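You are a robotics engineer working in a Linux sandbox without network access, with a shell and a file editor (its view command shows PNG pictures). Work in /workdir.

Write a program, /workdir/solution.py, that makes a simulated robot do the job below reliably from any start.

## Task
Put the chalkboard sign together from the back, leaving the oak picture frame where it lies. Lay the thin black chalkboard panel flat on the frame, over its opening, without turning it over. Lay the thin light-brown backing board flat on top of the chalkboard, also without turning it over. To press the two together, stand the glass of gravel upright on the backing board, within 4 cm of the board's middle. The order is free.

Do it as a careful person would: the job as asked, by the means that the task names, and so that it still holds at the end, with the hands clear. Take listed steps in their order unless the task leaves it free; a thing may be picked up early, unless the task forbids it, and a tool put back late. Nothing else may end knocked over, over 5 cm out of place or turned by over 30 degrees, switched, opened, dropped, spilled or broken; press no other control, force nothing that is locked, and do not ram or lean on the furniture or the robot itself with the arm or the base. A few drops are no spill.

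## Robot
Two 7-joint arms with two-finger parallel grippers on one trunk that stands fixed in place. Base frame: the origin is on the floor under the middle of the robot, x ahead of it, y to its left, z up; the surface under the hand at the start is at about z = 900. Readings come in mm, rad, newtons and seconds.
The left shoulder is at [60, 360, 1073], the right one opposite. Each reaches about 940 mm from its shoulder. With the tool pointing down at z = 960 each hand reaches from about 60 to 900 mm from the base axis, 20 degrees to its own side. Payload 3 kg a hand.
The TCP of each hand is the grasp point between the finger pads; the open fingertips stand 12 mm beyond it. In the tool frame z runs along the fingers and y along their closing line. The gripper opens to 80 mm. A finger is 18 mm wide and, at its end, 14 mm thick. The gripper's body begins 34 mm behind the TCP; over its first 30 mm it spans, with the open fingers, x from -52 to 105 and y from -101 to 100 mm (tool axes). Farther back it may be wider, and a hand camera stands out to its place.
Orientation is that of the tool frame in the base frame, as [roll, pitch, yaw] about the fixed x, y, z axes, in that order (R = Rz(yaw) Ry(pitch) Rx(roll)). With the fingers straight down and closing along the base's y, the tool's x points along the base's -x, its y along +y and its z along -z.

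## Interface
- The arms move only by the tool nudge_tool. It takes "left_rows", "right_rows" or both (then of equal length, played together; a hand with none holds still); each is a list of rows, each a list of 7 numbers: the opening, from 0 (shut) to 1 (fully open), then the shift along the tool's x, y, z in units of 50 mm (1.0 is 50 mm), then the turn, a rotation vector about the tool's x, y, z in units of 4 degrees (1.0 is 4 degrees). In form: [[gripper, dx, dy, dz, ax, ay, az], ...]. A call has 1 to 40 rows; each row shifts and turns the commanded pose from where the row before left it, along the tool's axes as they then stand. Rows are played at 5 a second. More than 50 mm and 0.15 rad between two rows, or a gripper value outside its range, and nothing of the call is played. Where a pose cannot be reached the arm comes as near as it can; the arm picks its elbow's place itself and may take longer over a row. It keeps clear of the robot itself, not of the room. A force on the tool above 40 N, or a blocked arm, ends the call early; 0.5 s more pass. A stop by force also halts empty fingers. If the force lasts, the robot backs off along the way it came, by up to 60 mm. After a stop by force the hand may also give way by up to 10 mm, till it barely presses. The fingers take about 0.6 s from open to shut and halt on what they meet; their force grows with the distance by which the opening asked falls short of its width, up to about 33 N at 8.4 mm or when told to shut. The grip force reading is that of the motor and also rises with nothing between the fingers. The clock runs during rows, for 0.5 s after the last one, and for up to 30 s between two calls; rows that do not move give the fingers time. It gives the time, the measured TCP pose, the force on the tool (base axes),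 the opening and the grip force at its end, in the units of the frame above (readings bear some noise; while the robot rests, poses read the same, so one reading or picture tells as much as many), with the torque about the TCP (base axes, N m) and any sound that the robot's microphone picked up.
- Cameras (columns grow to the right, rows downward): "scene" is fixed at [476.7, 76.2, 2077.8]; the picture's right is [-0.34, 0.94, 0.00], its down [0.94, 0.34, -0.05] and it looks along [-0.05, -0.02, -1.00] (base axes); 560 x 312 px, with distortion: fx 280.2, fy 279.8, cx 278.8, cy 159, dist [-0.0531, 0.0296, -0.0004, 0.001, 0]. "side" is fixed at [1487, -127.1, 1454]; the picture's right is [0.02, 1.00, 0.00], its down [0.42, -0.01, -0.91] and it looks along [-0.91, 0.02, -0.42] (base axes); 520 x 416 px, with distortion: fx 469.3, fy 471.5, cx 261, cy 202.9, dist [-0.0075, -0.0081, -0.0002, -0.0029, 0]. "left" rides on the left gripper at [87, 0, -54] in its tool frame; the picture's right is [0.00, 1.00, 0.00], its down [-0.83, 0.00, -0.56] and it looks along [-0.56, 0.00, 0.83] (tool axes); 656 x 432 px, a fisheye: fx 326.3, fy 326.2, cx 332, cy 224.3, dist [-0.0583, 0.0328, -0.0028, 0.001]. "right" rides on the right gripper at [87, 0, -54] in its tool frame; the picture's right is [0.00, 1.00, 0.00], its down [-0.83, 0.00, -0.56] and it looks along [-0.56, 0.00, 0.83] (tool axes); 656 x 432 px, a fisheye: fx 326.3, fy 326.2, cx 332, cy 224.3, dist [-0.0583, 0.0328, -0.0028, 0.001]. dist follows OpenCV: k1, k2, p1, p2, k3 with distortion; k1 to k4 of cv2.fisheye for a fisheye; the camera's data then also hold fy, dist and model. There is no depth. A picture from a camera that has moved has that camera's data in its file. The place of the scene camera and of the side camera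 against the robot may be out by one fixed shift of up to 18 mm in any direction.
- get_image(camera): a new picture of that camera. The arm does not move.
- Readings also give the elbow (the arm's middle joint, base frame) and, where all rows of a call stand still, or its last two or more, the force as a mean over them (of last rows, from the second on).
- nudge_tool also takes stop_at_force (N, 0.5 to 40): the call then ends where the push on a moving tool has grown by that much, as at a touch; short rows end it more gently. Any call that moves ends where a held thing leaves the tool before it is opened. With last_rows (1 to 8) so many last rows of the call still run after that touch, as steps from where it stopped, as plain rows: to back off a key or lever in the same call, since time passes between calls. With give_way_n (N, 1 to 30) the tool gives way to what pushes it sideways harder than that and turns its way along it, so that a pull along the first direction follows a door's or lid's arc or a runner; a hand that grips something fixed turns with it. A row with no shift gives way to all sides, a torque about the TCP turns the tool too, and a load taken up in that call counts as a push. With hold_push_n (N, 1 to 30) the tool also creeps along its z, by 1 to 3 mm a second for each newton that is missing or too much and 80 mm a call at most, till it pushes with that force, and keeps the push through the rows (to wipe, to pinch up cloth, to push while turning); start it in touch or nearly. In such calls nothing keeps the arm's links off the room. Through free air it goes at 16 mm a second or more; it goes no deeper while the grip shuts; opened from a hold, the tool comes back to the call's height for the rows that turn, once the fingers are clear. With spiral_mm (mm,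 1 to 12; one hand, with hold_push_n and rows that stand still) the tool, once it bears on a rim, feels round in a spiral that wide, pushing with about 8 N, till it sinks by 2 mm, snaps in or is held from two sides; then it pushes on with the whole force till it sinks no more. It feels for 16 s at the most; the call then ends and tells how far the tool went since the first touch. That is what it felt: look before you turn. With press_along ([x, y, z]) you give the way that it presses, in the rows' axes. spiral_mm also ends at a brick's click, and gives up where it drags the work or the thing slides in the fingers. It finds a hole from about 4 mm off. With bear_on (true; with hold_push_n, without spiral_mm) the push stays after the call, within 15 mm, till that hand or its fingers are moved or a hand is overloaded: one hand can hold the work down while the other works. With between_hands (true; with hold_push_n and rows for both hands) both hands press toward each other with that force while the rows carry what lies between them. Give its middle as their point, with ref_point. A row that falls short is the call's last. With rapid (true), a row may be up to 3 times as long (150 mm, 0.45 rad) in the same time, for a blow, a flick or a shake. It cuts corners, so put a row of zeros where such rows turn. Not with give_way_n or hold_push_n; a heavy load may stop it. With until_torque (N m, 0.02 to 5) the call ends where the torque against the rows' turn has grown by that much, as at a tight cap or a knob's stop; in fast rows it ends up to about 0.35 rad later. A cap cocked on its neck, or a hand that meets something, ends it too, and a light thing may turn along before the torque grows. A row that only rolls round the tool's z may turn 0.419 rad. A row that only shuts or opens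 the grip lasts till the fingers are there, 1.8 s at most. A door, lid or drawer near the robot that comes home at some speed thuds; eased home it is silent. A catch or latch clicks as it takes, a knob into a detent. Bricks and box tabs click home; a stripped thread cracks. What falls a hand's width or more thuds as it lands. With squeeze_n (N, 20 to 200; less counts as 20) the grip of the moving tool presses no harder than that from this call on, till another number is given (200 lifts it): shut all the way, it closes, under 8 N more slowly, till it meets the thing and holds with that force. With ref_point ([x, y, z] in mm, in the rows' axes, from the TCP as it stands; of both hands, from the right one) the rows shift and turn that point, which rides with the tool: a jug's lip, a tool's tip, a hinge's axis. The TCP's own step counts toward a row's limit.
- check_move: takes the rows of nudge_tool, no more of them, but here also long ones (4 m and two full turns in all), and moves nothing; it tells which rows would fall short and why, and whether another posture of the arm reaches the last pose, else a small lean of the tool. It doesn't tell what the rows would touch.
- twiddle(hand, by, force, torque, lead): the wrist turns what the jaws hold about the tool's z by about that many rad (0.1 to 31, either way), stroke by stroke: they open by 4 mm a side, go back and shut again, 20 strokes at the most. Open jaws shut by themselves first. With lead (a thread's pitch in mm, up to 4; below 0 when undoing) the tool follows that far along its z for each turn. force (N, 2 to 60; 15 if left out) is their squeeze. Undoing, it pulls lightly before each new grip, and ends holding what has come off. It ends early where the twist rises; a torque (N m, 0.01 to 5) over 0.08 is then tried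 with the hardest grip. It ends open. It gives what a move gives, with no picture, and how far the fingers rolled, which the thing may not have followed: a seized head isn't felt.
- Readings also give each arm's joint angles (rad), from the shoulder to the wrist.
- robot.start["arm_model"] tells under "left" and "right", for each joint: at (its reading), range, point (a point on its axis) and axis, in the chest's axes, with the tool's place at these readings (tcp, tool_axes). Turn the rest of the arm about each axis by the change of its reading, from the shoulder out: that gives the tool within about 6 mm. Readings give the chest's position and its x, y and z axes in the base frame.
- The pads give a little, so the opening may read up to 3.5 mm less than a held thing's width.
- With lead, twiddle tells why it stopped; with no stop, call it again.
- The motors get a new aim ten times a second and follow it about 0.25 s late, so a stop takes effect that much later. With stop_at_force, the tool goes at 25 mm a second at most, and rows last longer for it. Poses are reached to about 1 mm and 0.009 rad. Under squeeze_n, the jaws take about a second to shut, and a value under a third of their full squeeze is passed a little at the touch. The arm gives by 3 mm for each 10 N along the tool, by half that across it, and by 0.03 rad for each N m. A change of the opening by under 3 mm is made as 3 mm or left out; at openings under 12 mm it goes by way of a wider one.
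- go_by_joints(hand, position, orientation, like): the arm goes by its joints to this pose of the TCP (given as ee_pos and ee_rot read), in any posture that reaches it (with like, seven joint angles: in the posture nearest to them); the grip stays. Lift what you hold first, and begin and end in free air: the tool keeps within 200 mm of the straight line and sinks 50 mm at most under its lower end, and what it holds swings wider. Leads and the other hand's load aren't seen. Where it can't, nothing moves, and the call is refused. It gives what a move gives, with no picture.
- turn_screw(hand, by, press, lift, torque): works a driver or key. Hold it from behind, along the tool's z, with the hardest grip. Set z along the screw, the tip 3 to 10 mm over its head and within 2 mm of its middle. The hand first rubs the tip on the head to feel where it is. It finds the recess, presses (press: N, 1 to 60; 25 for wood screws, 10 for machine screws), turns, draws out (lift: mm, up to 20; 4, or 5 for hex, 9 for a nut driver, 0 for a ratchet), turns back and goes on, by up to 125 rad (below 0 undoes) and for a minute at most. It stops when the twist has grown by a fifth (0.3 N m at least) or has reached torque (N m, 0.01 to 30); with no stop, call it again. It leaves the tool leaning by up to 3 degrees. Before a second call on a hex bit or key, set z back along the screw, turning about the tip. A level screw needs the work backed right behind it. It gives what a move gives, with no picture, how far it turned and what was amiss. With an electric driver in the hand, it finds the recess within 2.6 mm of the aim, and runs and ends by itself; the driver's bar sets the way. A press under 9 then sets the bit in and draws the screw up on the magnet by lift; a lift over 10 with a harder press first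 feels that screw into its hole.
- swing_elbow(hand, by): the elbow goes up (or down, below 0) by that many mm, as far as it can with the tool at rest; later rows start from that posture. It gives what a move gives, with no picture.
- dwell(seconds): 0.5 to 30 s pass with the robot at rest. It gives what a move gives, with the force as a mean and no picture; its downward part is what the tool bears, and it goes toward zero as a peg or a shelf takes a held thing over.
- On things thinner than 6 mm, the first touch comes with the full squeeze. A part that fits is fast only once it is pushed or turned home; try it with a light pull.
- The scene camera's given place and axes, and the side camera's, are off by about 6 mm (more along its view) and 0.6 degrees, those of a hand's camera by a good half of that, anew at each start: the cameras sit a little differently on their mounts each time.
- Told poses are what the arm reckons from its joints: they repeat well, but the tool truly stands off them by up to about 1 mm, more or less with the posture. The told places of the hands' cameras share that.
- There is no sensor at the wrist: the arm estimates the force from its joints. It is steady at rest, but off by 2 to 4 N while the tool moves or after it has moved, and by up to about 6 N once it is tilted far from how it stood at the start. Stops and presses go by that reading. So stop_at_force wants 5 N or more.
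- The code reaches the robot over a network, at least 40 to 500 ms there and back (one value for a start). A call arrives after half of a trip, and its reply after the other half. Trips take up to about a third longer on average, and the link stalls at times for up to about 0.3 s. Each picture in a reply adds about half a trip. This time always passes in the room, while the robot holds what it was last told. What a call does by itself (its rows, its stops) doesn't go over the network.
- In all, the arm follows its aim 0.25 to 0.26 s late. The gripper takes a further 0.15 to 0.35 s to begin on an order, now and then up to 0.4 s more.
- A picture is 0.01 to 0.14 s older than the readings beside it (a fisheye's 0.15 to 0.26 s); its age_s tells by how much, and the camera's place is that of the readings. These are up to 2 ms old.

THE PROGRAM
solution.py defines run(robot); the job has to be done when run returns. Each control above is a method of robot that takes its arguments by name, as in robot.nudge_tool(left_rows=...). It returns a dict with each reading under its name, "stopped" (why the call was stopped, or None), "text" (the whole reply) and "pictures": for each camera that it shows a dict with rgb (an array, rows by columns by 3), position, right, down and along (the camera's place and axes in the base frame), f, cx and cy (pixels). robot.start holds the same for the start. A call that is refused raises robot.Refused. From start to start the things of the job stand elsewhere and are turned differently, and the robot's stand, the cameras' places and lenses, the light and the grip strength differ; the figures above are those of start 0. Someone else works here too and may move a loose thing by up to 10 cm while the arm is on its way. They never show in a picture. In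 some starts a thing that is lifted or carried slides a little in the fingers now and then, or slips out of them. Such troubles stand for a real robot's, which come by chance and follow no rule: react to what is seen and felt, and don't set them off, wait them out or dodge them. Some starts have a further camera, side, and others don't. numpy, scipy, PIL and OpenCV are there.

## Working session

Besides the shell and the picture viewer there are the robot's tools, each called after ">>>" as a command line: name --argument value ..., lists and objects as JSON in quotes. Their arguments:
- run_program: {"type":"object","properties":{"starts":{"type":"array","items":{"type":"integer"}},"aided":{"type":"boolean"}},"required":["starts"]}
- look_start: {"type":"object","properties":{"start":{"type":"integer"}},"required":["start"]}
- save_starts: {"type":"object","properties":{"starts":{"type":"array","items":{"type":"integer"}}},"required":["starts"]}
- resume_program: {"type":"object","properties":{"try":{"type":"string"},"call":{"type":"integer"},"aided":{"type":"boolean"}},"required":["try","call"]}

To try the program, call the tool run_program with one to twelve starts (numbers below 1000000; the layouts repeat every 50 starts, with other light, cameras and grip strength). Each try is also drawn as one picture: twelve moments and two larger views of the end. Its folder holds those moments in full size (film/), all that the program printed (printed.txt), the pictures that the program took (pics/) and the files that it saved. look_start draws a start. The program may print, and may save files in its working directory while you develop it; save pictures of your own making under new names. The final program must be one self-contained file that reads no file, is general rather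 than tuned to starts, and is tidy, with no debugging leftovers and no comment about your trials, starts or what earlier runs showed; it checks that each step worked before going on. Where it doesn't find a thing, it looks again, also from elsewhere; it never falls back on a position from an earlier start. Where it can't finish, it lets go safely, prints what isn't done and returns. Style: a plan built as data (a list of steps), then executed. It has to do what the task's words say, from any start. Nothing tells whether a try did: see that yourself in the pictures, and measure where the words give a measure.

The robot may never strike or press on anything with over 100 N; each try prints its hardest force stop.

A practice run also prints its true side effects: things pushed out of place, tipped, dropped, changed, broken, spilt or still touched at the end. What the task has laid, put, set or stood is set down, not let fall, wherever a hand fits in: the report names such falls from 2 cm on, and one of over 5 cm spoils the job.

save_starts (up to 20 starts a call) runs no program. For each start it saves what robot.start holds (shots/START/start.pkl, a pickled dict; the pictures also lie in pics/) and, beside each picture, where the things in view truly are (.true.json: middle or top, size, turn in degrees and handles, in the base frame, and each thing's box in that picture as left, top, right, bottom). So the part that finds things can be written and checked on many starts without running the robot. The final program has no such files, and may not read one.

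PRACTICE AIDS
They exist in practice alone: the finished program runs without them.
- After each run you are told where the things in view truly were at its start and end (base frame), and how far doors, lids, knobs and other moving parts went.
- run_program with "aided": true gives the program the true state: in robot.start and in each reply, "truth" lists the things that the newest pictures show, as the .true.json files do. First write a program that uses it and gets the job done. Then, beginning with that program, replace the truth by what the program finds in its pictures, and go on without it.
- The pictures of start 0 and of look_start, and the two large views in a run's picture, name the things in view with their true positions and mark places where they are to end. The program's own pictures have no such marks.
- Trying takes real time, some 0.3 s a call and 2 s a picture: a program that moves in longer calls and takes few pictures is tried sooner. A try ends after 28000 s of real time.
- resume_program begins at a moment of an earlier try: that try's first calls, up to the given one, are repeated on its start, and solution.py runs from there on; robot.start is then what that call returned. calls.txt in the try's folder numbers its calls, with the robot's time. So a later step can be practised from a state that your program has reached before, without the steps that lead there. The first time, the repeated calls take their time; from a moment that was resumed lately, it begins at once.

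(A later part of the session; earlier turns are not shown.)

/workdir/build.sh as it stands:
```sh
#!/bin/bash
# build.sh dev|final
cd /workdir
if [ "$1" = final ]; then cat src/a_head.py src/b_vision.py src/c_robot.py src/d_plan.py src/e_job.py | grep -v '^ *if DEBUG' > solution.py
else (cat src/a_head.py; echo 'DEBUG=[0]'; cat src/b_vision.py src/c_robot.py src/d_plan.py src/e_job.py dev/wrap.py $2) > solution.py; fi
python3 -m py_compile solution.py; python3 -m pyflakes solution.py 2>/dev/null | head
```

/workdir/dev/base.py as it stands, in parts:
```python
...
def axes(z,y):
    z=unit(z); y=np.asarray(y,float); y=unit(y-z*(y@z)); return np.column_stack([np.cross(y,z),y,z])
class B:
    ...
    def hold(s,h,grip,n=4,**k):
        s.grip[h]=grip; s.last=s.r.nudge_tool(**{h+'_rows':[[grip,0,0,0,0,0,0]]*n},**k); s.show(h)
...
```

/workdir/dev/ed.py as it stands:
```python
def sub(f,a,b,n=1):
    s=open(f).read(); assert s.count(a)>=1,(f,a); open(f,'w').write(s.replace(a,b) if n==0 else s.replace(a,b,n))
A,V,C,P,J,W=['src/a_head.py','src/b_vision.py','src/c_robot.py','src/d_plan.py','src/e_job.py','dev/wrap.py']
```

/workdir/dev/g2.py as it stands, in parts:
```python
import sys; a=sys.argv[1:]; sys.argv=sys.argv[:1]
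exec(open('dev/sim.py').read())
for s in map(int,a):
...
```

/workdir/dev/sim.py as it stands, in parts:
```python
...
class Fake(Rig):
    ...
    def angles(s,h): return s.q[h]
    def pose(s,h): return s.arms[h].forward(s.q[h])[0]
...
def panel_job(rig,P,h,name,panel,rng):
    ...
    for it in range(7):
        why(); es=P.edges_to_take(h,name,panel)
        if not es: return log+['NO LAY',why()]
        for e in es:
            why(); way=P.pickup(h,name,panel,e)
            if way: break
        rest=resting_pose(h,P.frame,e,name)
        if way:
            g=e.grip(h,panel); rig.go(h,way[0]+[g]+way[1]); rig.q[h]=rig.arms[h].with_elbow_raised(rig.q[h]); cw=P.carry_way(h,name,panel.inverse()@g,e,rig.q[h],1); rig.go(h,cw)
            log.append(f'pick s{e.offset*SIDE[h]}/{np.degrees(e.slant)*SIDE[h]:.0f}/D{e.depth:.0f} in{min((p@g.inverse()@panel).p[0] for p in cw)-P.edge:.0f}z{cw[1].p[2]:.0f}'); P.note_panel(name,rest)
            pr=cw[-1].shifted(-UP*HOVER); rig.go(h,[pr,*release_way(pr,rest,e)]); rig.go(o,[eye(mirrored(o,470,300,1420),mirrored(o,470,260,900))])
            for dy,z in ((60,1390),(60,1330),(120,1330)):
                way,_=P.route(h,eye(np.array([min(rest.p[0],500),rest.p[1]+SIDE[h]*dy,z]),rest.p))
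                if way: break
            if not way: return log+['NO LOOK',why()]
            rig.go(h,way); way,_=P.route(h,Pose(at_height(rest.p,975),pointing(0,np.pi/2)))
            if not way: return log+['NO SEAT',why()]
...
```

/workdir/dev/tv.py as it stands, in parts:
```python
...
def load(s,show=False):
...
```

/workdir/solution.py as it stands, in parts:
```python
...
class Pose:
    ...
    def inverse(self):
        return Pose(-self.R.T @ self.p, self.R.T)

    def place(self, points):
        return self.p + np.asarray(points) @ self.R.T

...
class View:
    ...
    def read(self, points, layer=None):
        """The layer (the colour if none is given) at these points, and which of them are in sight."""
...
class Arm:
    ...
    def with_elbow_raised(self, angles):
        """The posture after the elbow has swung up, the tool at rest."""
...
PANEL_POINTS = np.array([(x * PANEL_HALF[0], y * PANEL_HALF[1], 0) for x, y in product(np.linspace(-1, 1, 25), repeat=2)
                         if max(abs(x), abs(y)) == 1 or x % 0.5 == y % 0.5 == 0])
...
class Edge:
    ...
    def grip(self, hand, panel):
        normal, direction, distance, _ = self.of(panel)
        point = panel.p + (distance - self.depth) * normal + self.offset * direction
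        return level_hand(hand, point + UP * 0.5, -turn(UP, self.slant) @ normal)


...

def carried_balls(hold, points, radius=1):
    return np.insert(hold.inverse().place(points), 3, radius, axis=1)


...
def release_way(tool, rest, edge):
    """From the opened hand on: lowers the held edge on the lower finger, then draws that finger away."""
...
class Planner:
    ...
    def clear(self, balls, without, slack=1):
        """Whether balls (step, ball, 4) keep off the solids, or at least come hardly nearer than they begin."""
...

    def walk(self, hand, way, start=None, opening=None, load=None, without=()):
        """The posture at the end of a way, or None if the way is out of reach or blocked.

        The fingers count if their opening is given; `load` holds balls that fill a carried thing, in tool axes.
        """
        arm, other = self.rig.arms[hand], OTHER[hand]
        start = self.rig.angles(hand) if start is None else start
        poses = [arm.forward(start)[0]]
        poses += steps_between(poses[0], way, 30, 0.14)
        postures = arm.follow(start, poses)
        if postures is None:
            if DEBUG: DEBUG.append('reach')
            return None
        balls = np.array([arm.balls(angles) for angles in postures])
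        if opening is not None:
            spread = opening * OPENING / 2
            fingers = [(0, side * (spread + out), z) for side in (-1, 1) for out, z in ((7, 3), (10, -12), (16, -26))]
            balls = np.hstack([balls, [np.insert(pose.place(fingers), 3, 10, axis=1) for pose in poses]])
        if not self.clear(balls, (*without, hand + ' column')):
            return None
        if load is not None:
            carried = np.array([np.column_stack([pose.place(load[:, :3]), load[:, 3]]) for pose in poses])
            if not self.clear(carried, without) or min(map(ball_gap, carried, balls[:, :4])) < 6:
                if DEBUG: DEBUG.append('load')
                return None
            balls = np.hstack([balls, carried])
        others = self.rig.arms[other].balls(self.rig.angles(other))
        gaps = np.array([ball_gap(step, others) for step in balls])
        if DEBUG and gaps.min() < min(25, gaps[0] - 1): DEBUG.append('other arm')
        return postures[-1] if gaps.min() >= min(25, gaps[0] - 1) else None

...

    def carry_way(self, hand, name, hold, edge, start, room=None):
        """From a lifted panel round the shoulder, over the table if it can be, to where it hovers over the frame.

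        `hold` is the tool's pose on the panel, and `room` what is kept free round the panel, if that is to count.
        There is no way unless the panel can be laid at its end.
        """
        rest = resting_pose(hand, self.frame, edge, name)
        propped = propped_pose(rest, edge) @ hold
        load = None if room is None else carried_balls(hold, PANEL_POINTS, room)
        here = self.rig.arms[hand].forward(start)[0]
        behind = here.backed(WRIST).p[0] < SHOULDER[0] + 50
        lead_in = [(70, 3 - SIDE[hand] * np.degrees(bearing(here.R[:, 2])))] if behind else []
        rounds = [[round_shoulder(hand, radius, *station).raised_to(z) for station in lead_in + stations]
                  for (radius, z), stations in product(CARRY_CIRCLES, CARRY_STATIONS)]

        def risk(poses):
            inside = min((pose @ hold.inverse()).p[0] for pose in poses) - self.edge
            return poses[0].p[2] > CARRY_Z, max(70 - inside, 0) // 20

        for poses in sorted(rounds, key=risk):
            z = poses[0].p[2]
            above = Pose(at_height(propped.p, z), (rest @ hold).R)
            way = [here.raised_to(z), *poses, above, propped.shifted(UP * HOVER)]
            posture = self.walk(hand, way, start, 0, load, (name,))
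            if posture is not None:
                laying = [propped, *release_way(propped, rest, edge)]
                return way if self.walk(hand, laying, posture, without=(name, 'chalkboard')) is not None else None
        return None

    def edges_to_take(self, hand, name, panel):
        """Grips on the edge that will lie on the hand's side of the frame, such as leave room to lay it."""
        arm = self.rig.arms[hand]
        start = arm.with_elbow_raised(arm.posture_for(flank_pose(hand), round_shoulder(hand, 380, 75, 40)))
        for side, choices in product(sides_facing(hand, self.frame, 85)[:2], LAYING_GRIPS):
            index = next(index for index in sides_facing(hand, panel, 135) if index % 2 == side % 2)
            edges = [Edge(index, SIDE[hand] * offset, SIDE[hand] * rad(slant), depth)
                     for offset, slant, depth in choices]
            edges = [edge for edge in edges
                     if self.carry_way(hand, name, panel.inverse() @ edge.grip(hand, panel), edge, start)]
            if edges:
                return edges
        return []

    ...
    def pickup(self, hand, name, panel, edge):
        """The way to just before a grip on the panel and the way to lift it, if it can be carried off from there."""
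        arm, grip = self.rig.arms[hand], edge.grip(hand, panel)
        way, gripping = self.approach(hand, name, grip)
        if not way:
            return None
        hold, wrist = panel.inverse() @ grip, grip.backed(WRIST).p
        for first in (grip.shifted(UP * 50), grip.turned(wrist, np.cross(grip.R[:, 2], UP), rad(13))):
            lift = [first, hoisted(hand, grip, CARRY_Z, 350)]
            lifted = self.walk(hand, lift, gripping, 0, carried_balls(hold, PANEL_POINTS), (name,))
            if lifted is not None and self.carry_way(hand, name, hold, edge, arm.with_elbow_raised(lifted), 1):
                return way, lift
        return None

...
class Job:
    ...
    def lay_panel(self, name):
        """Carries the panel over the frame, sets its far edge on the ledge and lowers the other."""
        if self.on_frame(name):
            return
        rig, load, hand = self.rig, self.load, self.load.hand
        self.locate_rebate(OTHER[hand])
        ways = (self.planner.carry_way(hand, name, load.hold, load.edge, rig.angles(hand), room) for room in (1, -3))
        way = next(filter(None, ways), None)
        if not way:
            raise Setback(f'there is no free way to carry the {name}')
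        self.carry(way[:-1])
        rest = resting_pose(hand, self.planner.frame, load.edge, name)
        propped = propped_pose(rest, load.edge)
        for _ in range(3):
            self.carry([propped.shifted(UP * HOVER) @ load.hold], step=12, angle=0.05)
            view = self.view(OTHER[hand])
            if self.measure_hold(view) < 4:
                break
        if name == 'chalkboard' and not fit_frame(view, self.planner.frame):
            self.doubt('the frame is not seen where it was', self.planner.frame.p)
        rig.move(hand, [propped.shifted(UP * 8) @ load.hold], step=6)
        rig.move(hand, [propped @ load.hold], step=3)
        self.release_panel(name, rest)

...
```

>>> run_program --starts '[277,171,321,313,320,307,325,316]' --aided true

```text
start 277: the program ran to its end; ended at 377 s after 212 calls; force stops 0; side effects: none; picture: runs/032_start277/film.png
truly, at the start (base frame, mm): chalkboard panel middle [370.0, 460.0, 901.0], turned 0.0 degrees; oak picture frame middle [430.0, 50.0, 921.0], turned 0.0 degrees; backing board middle [370.0, -350.0, 901.0], turned -180.0 degrees; glass of gravel middle [888.0, 60.0, 950.0], turned -108.0 degrees; cordless glue gun middle [693.0, 343.0, 1025.0], turned -14.0 degrees; glue gun trigger middle [671.0, 348.0, 1038.0], slid to -0.0 (shut 0.0, open 14.0); battery pack middle [646.0, 354.0, 923.0], turned -14.0 degrees; cotton rag middle [567.0, -422.0, 907.0], its own corners [[523.0, -335.0, 907.0], [532.0, -538.0, 909.0], [644.0, -510.0, 901.0], [593.0, -308.0, 901.0]], 44% lying open; small foam pumpkin middle [730.0, 572.0, 921.0], turned -90.0 degrees; lettering sheet middle [755.0, -412.0, 900.0], its own corners [[619.0, -299.0, 900.0], [612.0, -515.0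, 900.0], [891.0, -524.0, 900.0], [898.0, -309.0, 900.0]], 100% lying open; acorn middle [751.0, 622.0, 911.0], turned -149.0 degrees; chalk marker middle [589.0, -620.0, 908.0], turned 2.0 degrees; small foam pumpkin middle [670.0, 650.0, 922.0], turned -60.0 degrees
truly, at the end (base frame, mm): chalkboard panel middle [430.0, 50.0, 938.0], turned 0.0 degrees; oak picture frame middle [430.0, 50.0, 921.0], turned 0.0 degrees; backing board middle [430.0, 49.0, 940.0], turned -180.0 degrees; glass of gravel middle [431.0, 50.0, 991.0], turned -99.0 degrees; cordless glue gun middle [693.0, 343.0, 1025.0], turned -14.0 degrees; glue gun trigger middle [671.0, 348.0, 1038.0], slid to -0.0 (shut 0.0, open 14.0); battery pack middle [646.0, 354.0, 923.0], turned -14.0 degrees; cotton rag middle [567.0, -422.0, 907.0], its own corners [[523.0, -335.0, 907.0], [532.0, -538.0, 909.0], [644.0, -510.0, 901.0], [593.0, -308.0, 901.0]], 44% lying open
truly, parts that move: glue gun trigger slides from 0 (shut) to 14 (open) mm: -0 at the start, -0 to -0 on the way, -0 at the end; glue gun switch slides from 0 (shut) to 11 (open) mm: 11 at the start, 11 to 11 on the way, 11 at the end; staple gun lever turns from 0 (shut) to 25 (open) degrees: -0 at the start, -0 to -0 on the way, -0 at the end
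Could not bring the glass to the frame: the glass has slid in the fingers
The sign is put together and the glass stands on it.

start 171: the program ran to its end; ended at 403 s after 214 calls; force stops 0; side effects: none; picture: runs/032_start171/film.png
truly, at the start (base frame, mm): chalkboard panel middle [353.0, 486.0, 901.0], turned 179.0 degrees; oak picture frame middle [425.0, 75.0, 921.0], turned 88.0 degrees; backing board middle [370.0, -350.0, 901.0], turned -180.0 degrees; glass of gravel middle [908.0, 22.0, 950.0], turned -5.0 degrees; cordless glue gun middle [693.0, 343.0, 1025.0], turned -14.0 degrees; glue gun trigger middle [671.0, 348.0, 1038.0], slid to -0.0 (shut 0.0, open 14.0); cotton rag middle [567.0, -422.0, 907.0], its own corners [[523.0, -335.0, 907.0], [532.0, -538.0, 909.0], [644.0, -510.0, 901.0], [593.0, -308.0, 901.0]], 44% lying open; battery pack middle [646.0, 354.0, 923.0], turned -14.0 degrees; lettering sheet middle [755.0, -412.0, 900.0], its own corners [[619.0, -299.0, 900.0], [612.0, -515.0, 900.0], [891.0, -524.0, 900.0], [898.0, -309.0, 900.0]], 100% lying open; staple gun lever middle [882.0, -296.0, 911.0], turned to -0.0 degrees (shut 0.0, open 25.0); chalk marker middle [589.0, -620.0, 908.0], turned 2.0 degrees; staple gun middle [954.0, -288.0, 911.0], turned -90.0 degrees
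truly, at the end (base frame, mm): chalkboard panel middle [425.0, 75.0, 938.0], turned 87.0 degrees; oak picture frame middle [425.0, 75.0, 921.0], turned 88.0 degrees; backing board middle [424.0, 74.0, 940.0], turned -92.0 degrees; glass of gravel middle [425.0, 73.0, 991.0], turned -4.0 degrees; cordless glue gun middle [693.0, 343.0, 1025.0], turned -14.0 degrees; glue gun trigger middle [671.0, 348.0, 1038.0], slid to -0.0 (shut 0.0, open 14.0); battery pack middle [646.0, 354.0, 923.0], turned -14.0 degrees; cotton rag middle [567.0, -422.0, 907.0], its own corners [[523.0, -335.0, 907.0], [532.0, -538.0, 909.0], [644.0, -510.0, 901.0], [593.0, -308.0, 901.0]], 44% lying open
truly, parts that move: glue gun trigger slides from 0 (shut) to 14 (open) mm: -0 at the start, -0 to -0 on the way, -0 at the end; staple gun lever turns from 0 (shut) to 25 (open) degrees: -0 at the start, -0 to -0 on the way, -0 at the end; glue gun switch slides from 0 (shut) to 11 (open) mm: 11 at the start, 11 to 11 on the way, 11 at the end
The sign is put together and the glass stands on it.

start 321: the program ran to its end; ended at 374 s after 209 calls; force stops 0; side effects: none; picture: runs/032_start321/film.png
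truly, at the start (base frame, mm): chalkboard panel middle [353.0, 486.0, 901.0], turned 179.0 degrees; oak picture frame middle [425.0, 75.0, 921.0], turned 88.0 degrees; backing board middle [370.0, -350.0, 901.0], turned -180.0 degrees; glass of gravel middle [908.0, 22.0, 950.0], turned -5.0 degrees; glue gun trigger middle [671.0, 348.0, 1038.0], slid to -0.0 (shut 0.0, open 14.0); cordless glue gun middle [693.0, 343.0, 1025.0], turned -14.0 degrees; glue gun switch middle [654.0, 379.0, 1088.0], slid to 11.0 (shut 0.0, open 11.0); cotton rag middle [567.0, -422.0, 907.0], its own corners [[523.0, -335.0, 907.0], [532.0, -538.0, 909.0], [644.0, -510.0, 901.0], [593.0, -308.0, 901.0]], 44% lying open; battery pack middle [646.0, 354.0, 923.0], turned -14.0 degrees; lettering sheet middle [755.0, -412.0, 900.0], its own corners [[619.0, -299.0, 900.0], [612.0, -515.0, 900.0], [891.0, -524.0, 900.0], [898.0, -309.0, 900.0]], 100% lying open; chalk marker middle [589.0, -620.0, 908.0], turned 2.0 degrees; staple gun lever middle [882.0, -296.0, 911.0], turned to -0.0 degrees (shut 0.0, open 25.0); pencil middle [615.0, -635.0, 904.0], turned 86.0 degrees; masking tape middle [500.0, -645.0, 912.0], turned -70.0 degrees; silk dahlia middle [694.0, -640.0, 921.0], turned -70.0 degrees; marker cap middle [593.0, -673.0, 909.0], turned 2.0 degrees
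truly, at the end (base frame, mm): chalkboard panel middle [425.0, 74.0, 938.0], turned 88.0 degrees; oak picture frame middle [425.0, 75.0, 921.0], turned 88.0 degrees; backing board middle [425.0, 75.0, 940.0], turned -92.0 degrees; glass of gravel middle [426.0, 74.0, 991.0], turned -4.0 degrees; glue gun switch middle [654.0, 379.0, 1088.0], slid to 11.0 (shut 0.0, open 11.0); cordless glue gun middle [693.0, 343.0, 1025.0], turned -14.0 degrees; glue gun trigger middle [671.0, 348.0, 1038.0], slid to -0.0 (shut 0.0, open 14.0); battery pack middle [646.0, 354.0, 923.0], turned -14.0 degrees; cotton rag middle [567.0, -422.0, 907.0], its own corners [[523.0, -335.0, 907.0], [532.0, -538.0, 909.0], [644.0, -510.0, 901.0], [593.0, -308.0, 901.0]], 44% lying open
truly, parts that move: glue gun trigger slides from 0 (shut) to 14 (open) mm: -0 at the start, -0 to -0 on the way, -0 at the end; glue gun switch slides from 0 (shut) to 11 (open) mm: 11 at the start, 11 to 11 on the way, 11 at the end; staple gun lever turns from 0 (shut) to 25 (open) degrees: -0 at the start, -0 to -0 on the way, -0 at the end
The sign is put together and the glass stands on it.

start 313: the program ran to its end; ended at 432 s after 205 calls; force stops 0; side effects: none; picture: runs/032_start313/film.png
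truly, at the start (base frame, mm): chalkboard panel middle [420.0, 410.0, 901.0], turned 0.0 degrees; oak picture frame middle [466.0, 0.0, 921.0], turned 2.0 degrees; backing board middle [420.0, -400.0, 901.0], turned -180.0 degrees; glass of gravel middle [929.0, -68.0, 950.0], turned -89.0 degrees; cordless glue gun middle [743.0, 293.0, 1025.0], turned -14.0 degrees; glue gun trigger middle [721.0, 298.0, 1038.0], slid to -0.0 (shut 0.0, open 14.0); battery pack middle [696.0, 304.0, 923.0], turned -14.0 degrees; cotton rag middle [617.0, -472.0, 907.0], its own corners [[573.0, -385.0, 907.0], [582.0, -588.0, 909.0], [694.0, -560.0, 901.0], [643.0, -358.0, 901.0]], 44% lying open; lettering sheet middle [805.0, -462.0, 900.0], its own corners [[669.0, -349.0, 900.0], [662.0, -565.0, 900.0], [941.0, -574.0, 900.0], [948.0, -359.0, 900.0]], 100% lying open; small foam pumpkin middle [780.0, 522.0, 921.0], turned -90.0 degrees; chalk marker middle [639.0, -670.0, 908.0], turned 2.0 degrees; masking tape middle [550.0, -695.0, 912.0], turned -70.0 degrees
truly, at the end (base frame, mm): chalkboard panel middle [466.0, 0.0, 938.0], turned 2.0 degrees; oak picture frame middle [466.0, 0.0, 921.0], turned 2.0 degrees; backing board middle [465.0, -1.0, 940.0], turned -178.0 degrees; glass of gravel middle [468.0, 2.0, 991.0], turned -89.0 degrees; cordless glue gun middle [743.0, 293.0, 1025.0], turned -14.0 degrees; glue gun trigger middle [721.0, 298.0, 1038.0], slid to -0.0 (shut 0.0, open 14.0); battery pack middle [696.0, 304.0, 923.0], turned -14.0 degrees
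truly, parts that move: glue gun trigger slides from 0 (shut) to 14 (open) mm: -0 at the start, -0 to -0 on the way, -0 at the end; glue gun switch slides from 0 (shut) to 11 (open) mm: 11 at the start, 11 to 11 on the way, 11 at the end; staple gun lever turns from 0 (shut) to 25 (open) degrees: -0 at the start, -0 to -0 on the way, -0 at the end
The sign is put together and the glass stands on it.

start 320: the program ran to its end; ended at 511 s after 232 calls; force stops 0; side effects: none; picture: runs/032_start320/film.png
truly, at the start (base frame, mm): chalkboard panel middle [459.0, 370.0, 901.0], turned 172.0 degrees; oak picture frame middle [626.0, 5.0, 921.0], turned 90.0 degrees; backing board middle [420.0, -400.0, 901.0], turned -180.0 degrees; glass of gravel middle [924.0, -164.0, 950.0], turned 23.0 degrees; cotton rag middle [617.0, -472.0, 907.0], its own corners [[573.0, -385.0, 907.0], [582.0, -588.0, 909.0], [694.0, -560.0, 901.0], [643.0, -358.0, 901.0]], 44% lying open; lettering sheet middle [805.0, -462.0, 900.0], its own corners [[669.0, -349.0, 900.0], [662.0, -565.0, 900.0], [941.0, -574.0, 900.0], [948.0, -359.0, 900.0]], 100% lying open; chalk marker middle [639.0, -670.0, 908.0], turned 2.0 degrees; masking tape middle [550.0, -695.0, 912.0], turned -70.0 degrees; pencil middle [665.0, -685.0, 904.0], turned 86.0 degrees; marker cap middle [643.0, -723.0, 909.0], turned 2.0 degrees; silk dahlia middle [744.0, -690.0, 921.0], turned -70.0 degrees; staple gun lever middle [932.0, -346.0, 911.0], turned to -0.0 degrees (shut 0.0, open 25.0); berry sprig middle [392.0, -751.0, 912.0], turned -20.0 degrees
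truly, at the end (base frame, mm): chalkboard panel middle [626.0, 5.0, 938.0], turned 90.0 degrees; oak picture frame middle [626.0, 5.0, 921.0], turned 90.0 degrees; backing board middle [627.0, 4.0, 940.0], turned -90.0 degrees; glass of gravel middle [630.0, 6.0, 991.0], turned 22.0 degrees; cordless glue gun middle [743.0, 293.0, 1025.0], turned -14.0 degrees; glue gun trigger middle [721.0, 298.0, 1038.0], slid to -0.0 (shut 0.0, open 14.0); battery pack middle [696.0, 304.0, 923.0], turned -14.0 degrees
truly, parts that move: staple gun lever turns from 0 (shut) to 25 (open) degrees: -0 at the start, -0 to -0 on the way, -0 at the end; glue gun trigger slides from 0 (shut) to 14 (open) mm: -0 at the start, -0 to -0 on the way, -0 at the end; glue gun switch slides from 0 (shut) to 11 (open) mm: 11 at the start, 11 to 11 on the way, 11 at the end
Could not lay the chalkboard on the frame: there is no free way to carry the chalkboard
The sign is put together and the glass stands on it.

start 307: the program ran to its end; ended at 434 s after 228 calls; force stops 0; side effects: none; picture: runs/032_start307/film.png
truly, at the start (base frame, mm): chalkboard panel middle [520.0, 410.0, 901.0], turned 0.0 degrees; oak picture frame middle [562.0, -17.0, 921.0], turned 0.0 degrees; backing board middle [520.0, -400.0, 901.0], turned -180.0 degrees; glass of gravel middle [920.0, -217.0, 950.0], turned 26.0 degrees; pine cone middle [565.0, 724.0, 920.0], turned 18.0 degrees; cotton rag middle [717.0, -472.0, 907.0], its own corners [[673.0, -385.0, 907.0], [682.0, -588.0, 909.0], [794.0, -560.0, 901.0], [743.0, -358.0, 901.0]], 44% lying open; pine cone middle [668.0, 726.0, 920.0], turned -82.0 degrees; acorn middle [704.0, 637.0, 911.0], turned -31.0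 degrees; acorn middle [745.0, 612.0, 911.0], turned -171.0 degrees; masking tape middle [650.0, -695.0, 912.0], turned -70.0 degrees; berry sprig middle [492.0, -751.0, 912.0], turned -20.0 degrees; chalk marker middle [739.0, -670.0, 908.0], turned 2.0 degrees; acorn middle [806.0, 656.0, 911.0], turned -79.0 degrees
truly, at the end (base frame, mm): chalkboard panel middle [562.0, -16.0, 938.0], turned 0.0 degrees; oak picture frame middle [562.0, -17.0, 921.0], turned -1.0 degrees; backing board middle [562.0, -16.0, 940.0], turned 180.0 degrees; glass of gravel middle [560.0, -18.0, 991.0], turned 26.0 degrees; cordless glue gun middle [843.0, 293.0, 1025.0], turned -14.0 degrees; glue gun trigger middle [821.0, 298.0, 1038.0], slid to -0.0 (shut 0.0, open 14.0)
truly, parts that move: glue gun trigger slides from 0 (shut) to 14 (open) mm: -0 at the start, -0 to -0 on the way, -0 at the end; glue gun switch slides from 0 (shut) to 11 (open) mm: 11 at the start, 11 to 11 on the way, 11 at the end; staple gun lever turns from 0 (shut) to 25 (open) degrees: -0 at the start, -0 to -0 on the way, -0 at the end
The sign is put together and the glass stands on it.

start 325: the program ran to its end; ended at 412 s after 207 calls; force stops 0; side effects: none; picture: runs/032_start325/film.png
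truly, at the start (base frame, mm): chalkboard panel middle [534.0, 416.0, 901.0], turned -170.0 degrees; oak picture frame middle [580.0, 0.0, 921.0], turned 0.0 degrees; backing board middle [520.0, -400.0, 901.0], turned -180.0 degrees; glass of gravel middle [832.0, 9.0, 950.0], turned 32.0 degrees; cordless glue gun middle [843.0, 293.0, 1025.0], turned -14.0 degrees; glue gun trigger middle [821.0, 298.0, 1038.0], slid to -0.0 (shut 0.0, open 14.0); battery pack middle [796.0, 304.0, 923.0], turned -14.0 degrees; cotton rag middle [717.0, -472.0, 907.0], its own corners [[673.0, -385.0, 907.0], [682.0, -588.0, 909.0], [794.0, -560.0, 901.0], [743.0, -358.0, 901.0]], 44% lying open
truly, at the end (base frame, mm): chalkboard panel middle [580.0, 1.0, 938.0], turned 180.0 degrees; oak picture frame middle [580.0, 0.0, 921.0], turned 0.0 degrees; backing board middle [580.0, 0.0, 940.0], turned -180.0 degrees; glass of gravel middle [580.0, 2.0, 991.0], turned 32.0 degrees; cordless glue gun middle [843.0, 293.0, 1025.0], turned -14.0 degrees; glue gun trigger middle [821.0, 298.0, 1038.0], slid to -0.0 (shut 0.0, open 14.0)
truly, parts that move: glue gun trigger slides from 0 (shut) to 14 (open) mm: -0 at the start, -0 to -0 on the way, -0 at the end; glue gun switch slides from 0 (shut) to 11 (open) mm: 11 at the start, 11 to 11 on the way, 11 at the end; staple gun lever turns from 0 (shut) to 25 (open) degrees: -0 at the start, -0 to -0 on the way, -0 at the end
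The sign is put together and the glass stands on it.

start 316: the program ran to its end; ended at 352 s after 207 calls; force stops 0; side effects: none; picture: runs/032_start316/film.png
truly, at the start (base frame, mm): chalkboard panel middle [505.0, 422.0, 901.0], turned -179.0 degrees; oak picture frame middle [534.0, -22.0, 921.0], turned -73.0 degrees; backing board middle [470.0, -400.0, 901.0], turned 180.0 degrees; glass of gravel middle [877.0, 7.0, 950.0], turned -96.0 degrees; cordless glue gun middle [793.0, 292.0, 1025.0], turned -14.0 degrees; glue gun trigger middle [771.0, 298.0, 1038.0], slid to -0.0 (shut 0.0, open 14.0); cotton rag middle [667.0, -472.0, 907.0], its own corners [[623.0, -385.0, 907.0], [632.0, -588.0, 909.0], [744.0, -560.0, 901.0], [693.0, -358.0, 901.0]], 44% lying open; battery pack middle [746.0, 304.0, 923.0], turned -14.0 degrees
truly, at the end (base frame, mm): chalkboard panel middle [535.0, -22.0, 938.0], turned 107.0 degrees; oak picture frame middle [534.0, -22.0, 921.0], turned -73.0 degrees; backing board middle [536.0, -23.0, 940.0], turned -73.0 degrees; glass of gravel middle [538.0, -23.0, 991.0], turned -102.0 degrees; cordless glue gun middle [793.0, 292.0, 1025.0], turned -14.0 degrees; glue gun trigger middle [771.0, 298.0, 1038.0], slid to -0.0 (shut 0.0, open 14.0)
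truly, parts that move: glue gun trigger slides from 0 (shut) to 14 (open) mm: -0 at the start, -0 to -0 on the way, -0 at the end; glue gun switch slides from 0 (shut) to 11 (open) mm: 11 at the start, 11 to 11 on the way, 11 at the end; staple gun lever turns from 0 (shut) to 25 (open) degrees: -0 at the start, -0 to -0 on the way, -0 at the end
Could not bring the glass to the frame: the glass has slid in the fingers
The sign is put together and the glass stands on it.
```

```bash
cd /workdir; sed -n '4,40p' runs/032_start320/log.txt | cut -c1-200; grep -B2 -A4 SETBACK runs/032_start{277,316}/log.txt | cut -c18-150
```

```text
 17   29 find the other things on the table
 26   42  frame right [624.3   4.6] -90.4 5986 err [-1.7 -0.4] -0.4 | z 921.0 tilt 0
 26   42  edge 312.0 glass [ 925.  -165.5  900. ] err [ 1.  -1.5] -23.0 | z 950.0 tilt 0 frame err [-1.7 -0.4] -0.4 | z 921.0 tilt 0
 26   42 slide the chalkboard to the table's edge
 29   45  panel [459.  370.6] -8.0 err [0.  0.6] -0.0 | z 901.0 tilt 0
 30   48  drag to [362. 512.] -8.0
 32   61  touch 15.6 w 80.1 
 34   62  confirm 3.1 5399 err [0.  0.6] -0.0 | z 901.0 tilt 0
 35   68  rubbed at 917.4 65
 39   74  panel [364.2 509.5] -8.1 err [-0.8  0.5] -0.1 | z 901.0 tilt 0
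 39   74  turn to [362. 552.] -35.1 by -10 -15
 42   88  confirm 4.8 9695 err [-0.8  0.5] -0.1 | z 901.0 tilt 0
 45   96  pinched -10 -15 12.0 2.4 31.3
 48  103 pick up the chalkboard
 51  120  confirm 6.5 9959 err [-1.  0.] -1.1 | z 901.0 tilt 0
 54  127  pinched 40 15 12 2.4 31.0
 59  135  hold (np.float64(5.2), (0, 80), 'err [-2.4 -2.2] -0.7 | z 1059.0 tilt 0') || expected err [-0.2  0.4] -1.2 |
 60  137 lay the chalkboard on the frame
 63  141  frame right [624.5   4.7] -90.5 5986 err [-1.5 -0.3] -0.5 | z 921.0 tilt 0
 63  141 SETBACK there is no free way to carry the chalkboard [-0.5 -0.5 -1.1  2.8  1.   1.4 -0.8] [0.3 0.5 0.3 0.9 0.1 1.9 0.5] {'reach': 39, 'glue': 60}
 71  162  BY JOINTS left [ 0.8  1.  -2.2  1.   1.1  2.7 -0.7]
 72  166 slide the chalkboard to the table's edge
 75  170  panel [362.5 553.2] -34.4 err [-0.5  0.2] -0.4 | z 901.0 tilt 0
 76  174 pick up the chalkboard
 79  194  confirm 4.1 9968 err [-0.5  0.2] -0.4 | z 901.0 tilt 0
 82  201  pinched 40 15 12 2.4 30.9
 87  209  hold (np.float64(5.4), (0, 80), 'err [-2.1 -3.7] -0.1 | z 1060.0 tilt 0') || expected err [-0.5  1.1] 0.0 | 
 88  211 lay the chalkboard on the frame
 91  215  frame right [624.8   4.5] -90.5 5996 err [-1.2 -0.5] -0.5 | z 921.0 tilt 0
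 98  232  hold (np.float64(2.1), (0, 114), 'err [-1.  -0.5] -0.3 | z 1002.0 tilt 21') || expected err [0.6 0.9] -0.3 | z
103  245  touch 18.2 w 0.0 None
108  256 seat the chalkboard in the rebate
112  266  panel [625.    6.7] -90.1 err [-1.   0.7] -0.1 | z 941.0 tilt 1
114  273  touch 18.8 w 79.8 ('seat', array([0.2, 2.2]), 0.32)
115  276  rubbed at 954.3 65
119  281  panel [624.5   5.2] -89.9 err [-1.5  0.2] 0.1 | z 938.0 tilt 0
121  288  touch 15.5 w 80.1 ('seat', array([-0.3,  0.7]), 0.56)
/log.txt-175  321  force [-0.6, 2.0, -6.5] 73.3 55
/log.txt-177  322  stayed (0.34, array([-0.5, -0.5])) [657.0, 57.0, 982.0]
/log.txt:177  322 SETBACK the glass has slid in the fingers {}
/log.txt-183  334 pick up the glass
/log.txt-186  338  glass left [654.   58.5 900. ] 0.52 0.19 err [0.  0.5] -81.0 | z 950.0 tilt 0
/log.txt-189  341  rim (array([ 2.5, -0.5]), 0.39)
/log.txt-195  352 bring the glass to the frame

/log.txt-170  297  force [-0.1, -1.1, -6.0] 72.5 55
/log.txt-172  298  stayed (0.48, array([1. , 0.5])) [808.0, 0.0, 984.0]
/log.txt:172  298 SETBACK the glass has slid in the fingers {}
/log.txt-178  311 pick up the glass
/log.txt-181  314  glass left [808.    0.5 900. ] 0.75 0.15 err [0.  0.5] -82.0 | z 950.0 tilt 0
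/log.txt-184  318  rim (array([ 6.5, -2.5]), 0.27)
/log.txt-190  328 bring the glass to the frame
```

```bash
cd /workdir; python3 - <<'EOF'
exec(open('dev/ed.py').read())
sub(P,'''def carried_balls(hold, points, radius=1):
    return np.insert(hold.inverse().place(points), 3, radius, axis=1)''','''def carried_balls(hold, points):
    return np.insert(hold.inverse().place(points), 3, 1, axis=1)''')
sub(P,"opening=None, load=None, without=()):","opening=None, load=None, without=(), leeway=0):")
sub(P,'''`load` holds balls that fill a carried thing, in tool axes.
''','''`load` holds balls that fill a carried thing, in tool axes.
        `leeway` is how much of the margin round the solids may be used up.
''')
sub(P,"        if not self.clear(balls, (*without, hand + ' column')):","        if not self.clear(balls - (0, 0, 0, leeway), (*without, hand + ' column')):")
sub(P,'''            carried = np.array([np.column_stack([pose.place(load[:, :3]), load[:, 3]]) for pose in poses])
''','''            carried = np.array([np.column_stack([pose.place(load[:, :3]), load[:, 3] - leeway]) for pose in poses])
''')
sub(P,"hold, edge, start, room=None):","hold, edge, start, loaded=True, leeway=0):")
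sub(P,'''        `hold` is the tool's pose on the panel, and `room` what is kept free round the panel, if that is to count.
        There is no way unless the panel can be laid at its end.
''','''        `hold` is the tool's pose on the panel. There is no way unless the panel can be laid at its end.
''')
sub(P,"load = None if room is None else carried_balls(hold, PANEL_POINTS, room)","load = carried_balls(hold, PANEL_POINTS) if loaded else None")
sub(P,'''            posture = self.walk(hand, way, start, 0, load, (name,))
            if posture is not None:
                laying = [propped, *release_way(propped, rest, edge)]
                return way if self.walk(hand, laying, posture, without=(name, 'chalkboard')) is not None else None
''','''            posture = self.walk(hand, way, start, 0, load, (name,), leeway)
            if posture is not None:
                laying = [propped, *release_way(propped, rest, edge)]
                laid = self.walk(hand, laying, posture, without=(name, 'chalkboard'), leeway=leeway)
                return None if laid is None else way
''')
sub(P,"panel.inverse() @ edge.grip(hand, panel), edge, start)]","panel.inverse() @ edge.grip(hand, panel), edge, start, False)]")
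sub(P,"arm.with_elbow_raised(lifted), 1)","arm.with_elbow_raised(lifted))")
sub(J,'''        ways = (self.planner.carry_way(hand, name, load.hold, load.edge, rig.angles(hand), room) for room in (1, -3))
''','''        ways = (self.planner.carry_way(hand, name, load.hold, load.edge, rig.angles(hand), leeway=leeway)
                for leeway in (0, 4))
''')
sub('dev/sim.py',"e,rig.q[h],1)","e,rig.q[h])")
EOF
./build.sh dev; awk 'length>120 && !/if DEBUG/' src/*.py; python3 dev/sim.py 20 29 | cut -c1-220; ./build.sh final; grep -n "DEBUG\|log(" solution.py; python3 -m pyflakes solution.py; wc solution.py; cp solution.py final_v1.py
```

```text
20 drag [-99. 142.] 0 turn -21 [366. 512.] turn -9 [366. 536.] pick s40/15/D12 in49z1060 || drag [-60. -80.] 0 turn 15 [ 366. -480.] pick s-25/-10/D19 in63z1060 || right pitch 55 swing 0 flip 0 1 22 0
29 drag [-60.  -2.] 0 turn 12 [348. 408.] pick s60/15/D12 in38z1060 || drag [-60. -32.] 0 turn -36 [ 354. -432.] pick s0/0/D20 in44z1060 || right pitch 65 swing 0 flip 0 1 16 0
191:        red, green, blue = np.log(cv2.GaussianBlur(picture['rgb'].astype('f4'), (0, 0), 0.6) + 6).transpose(2, 0, 1)
 1723  9713 83038 solution.py
python3.13: No module named pyflakes
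```

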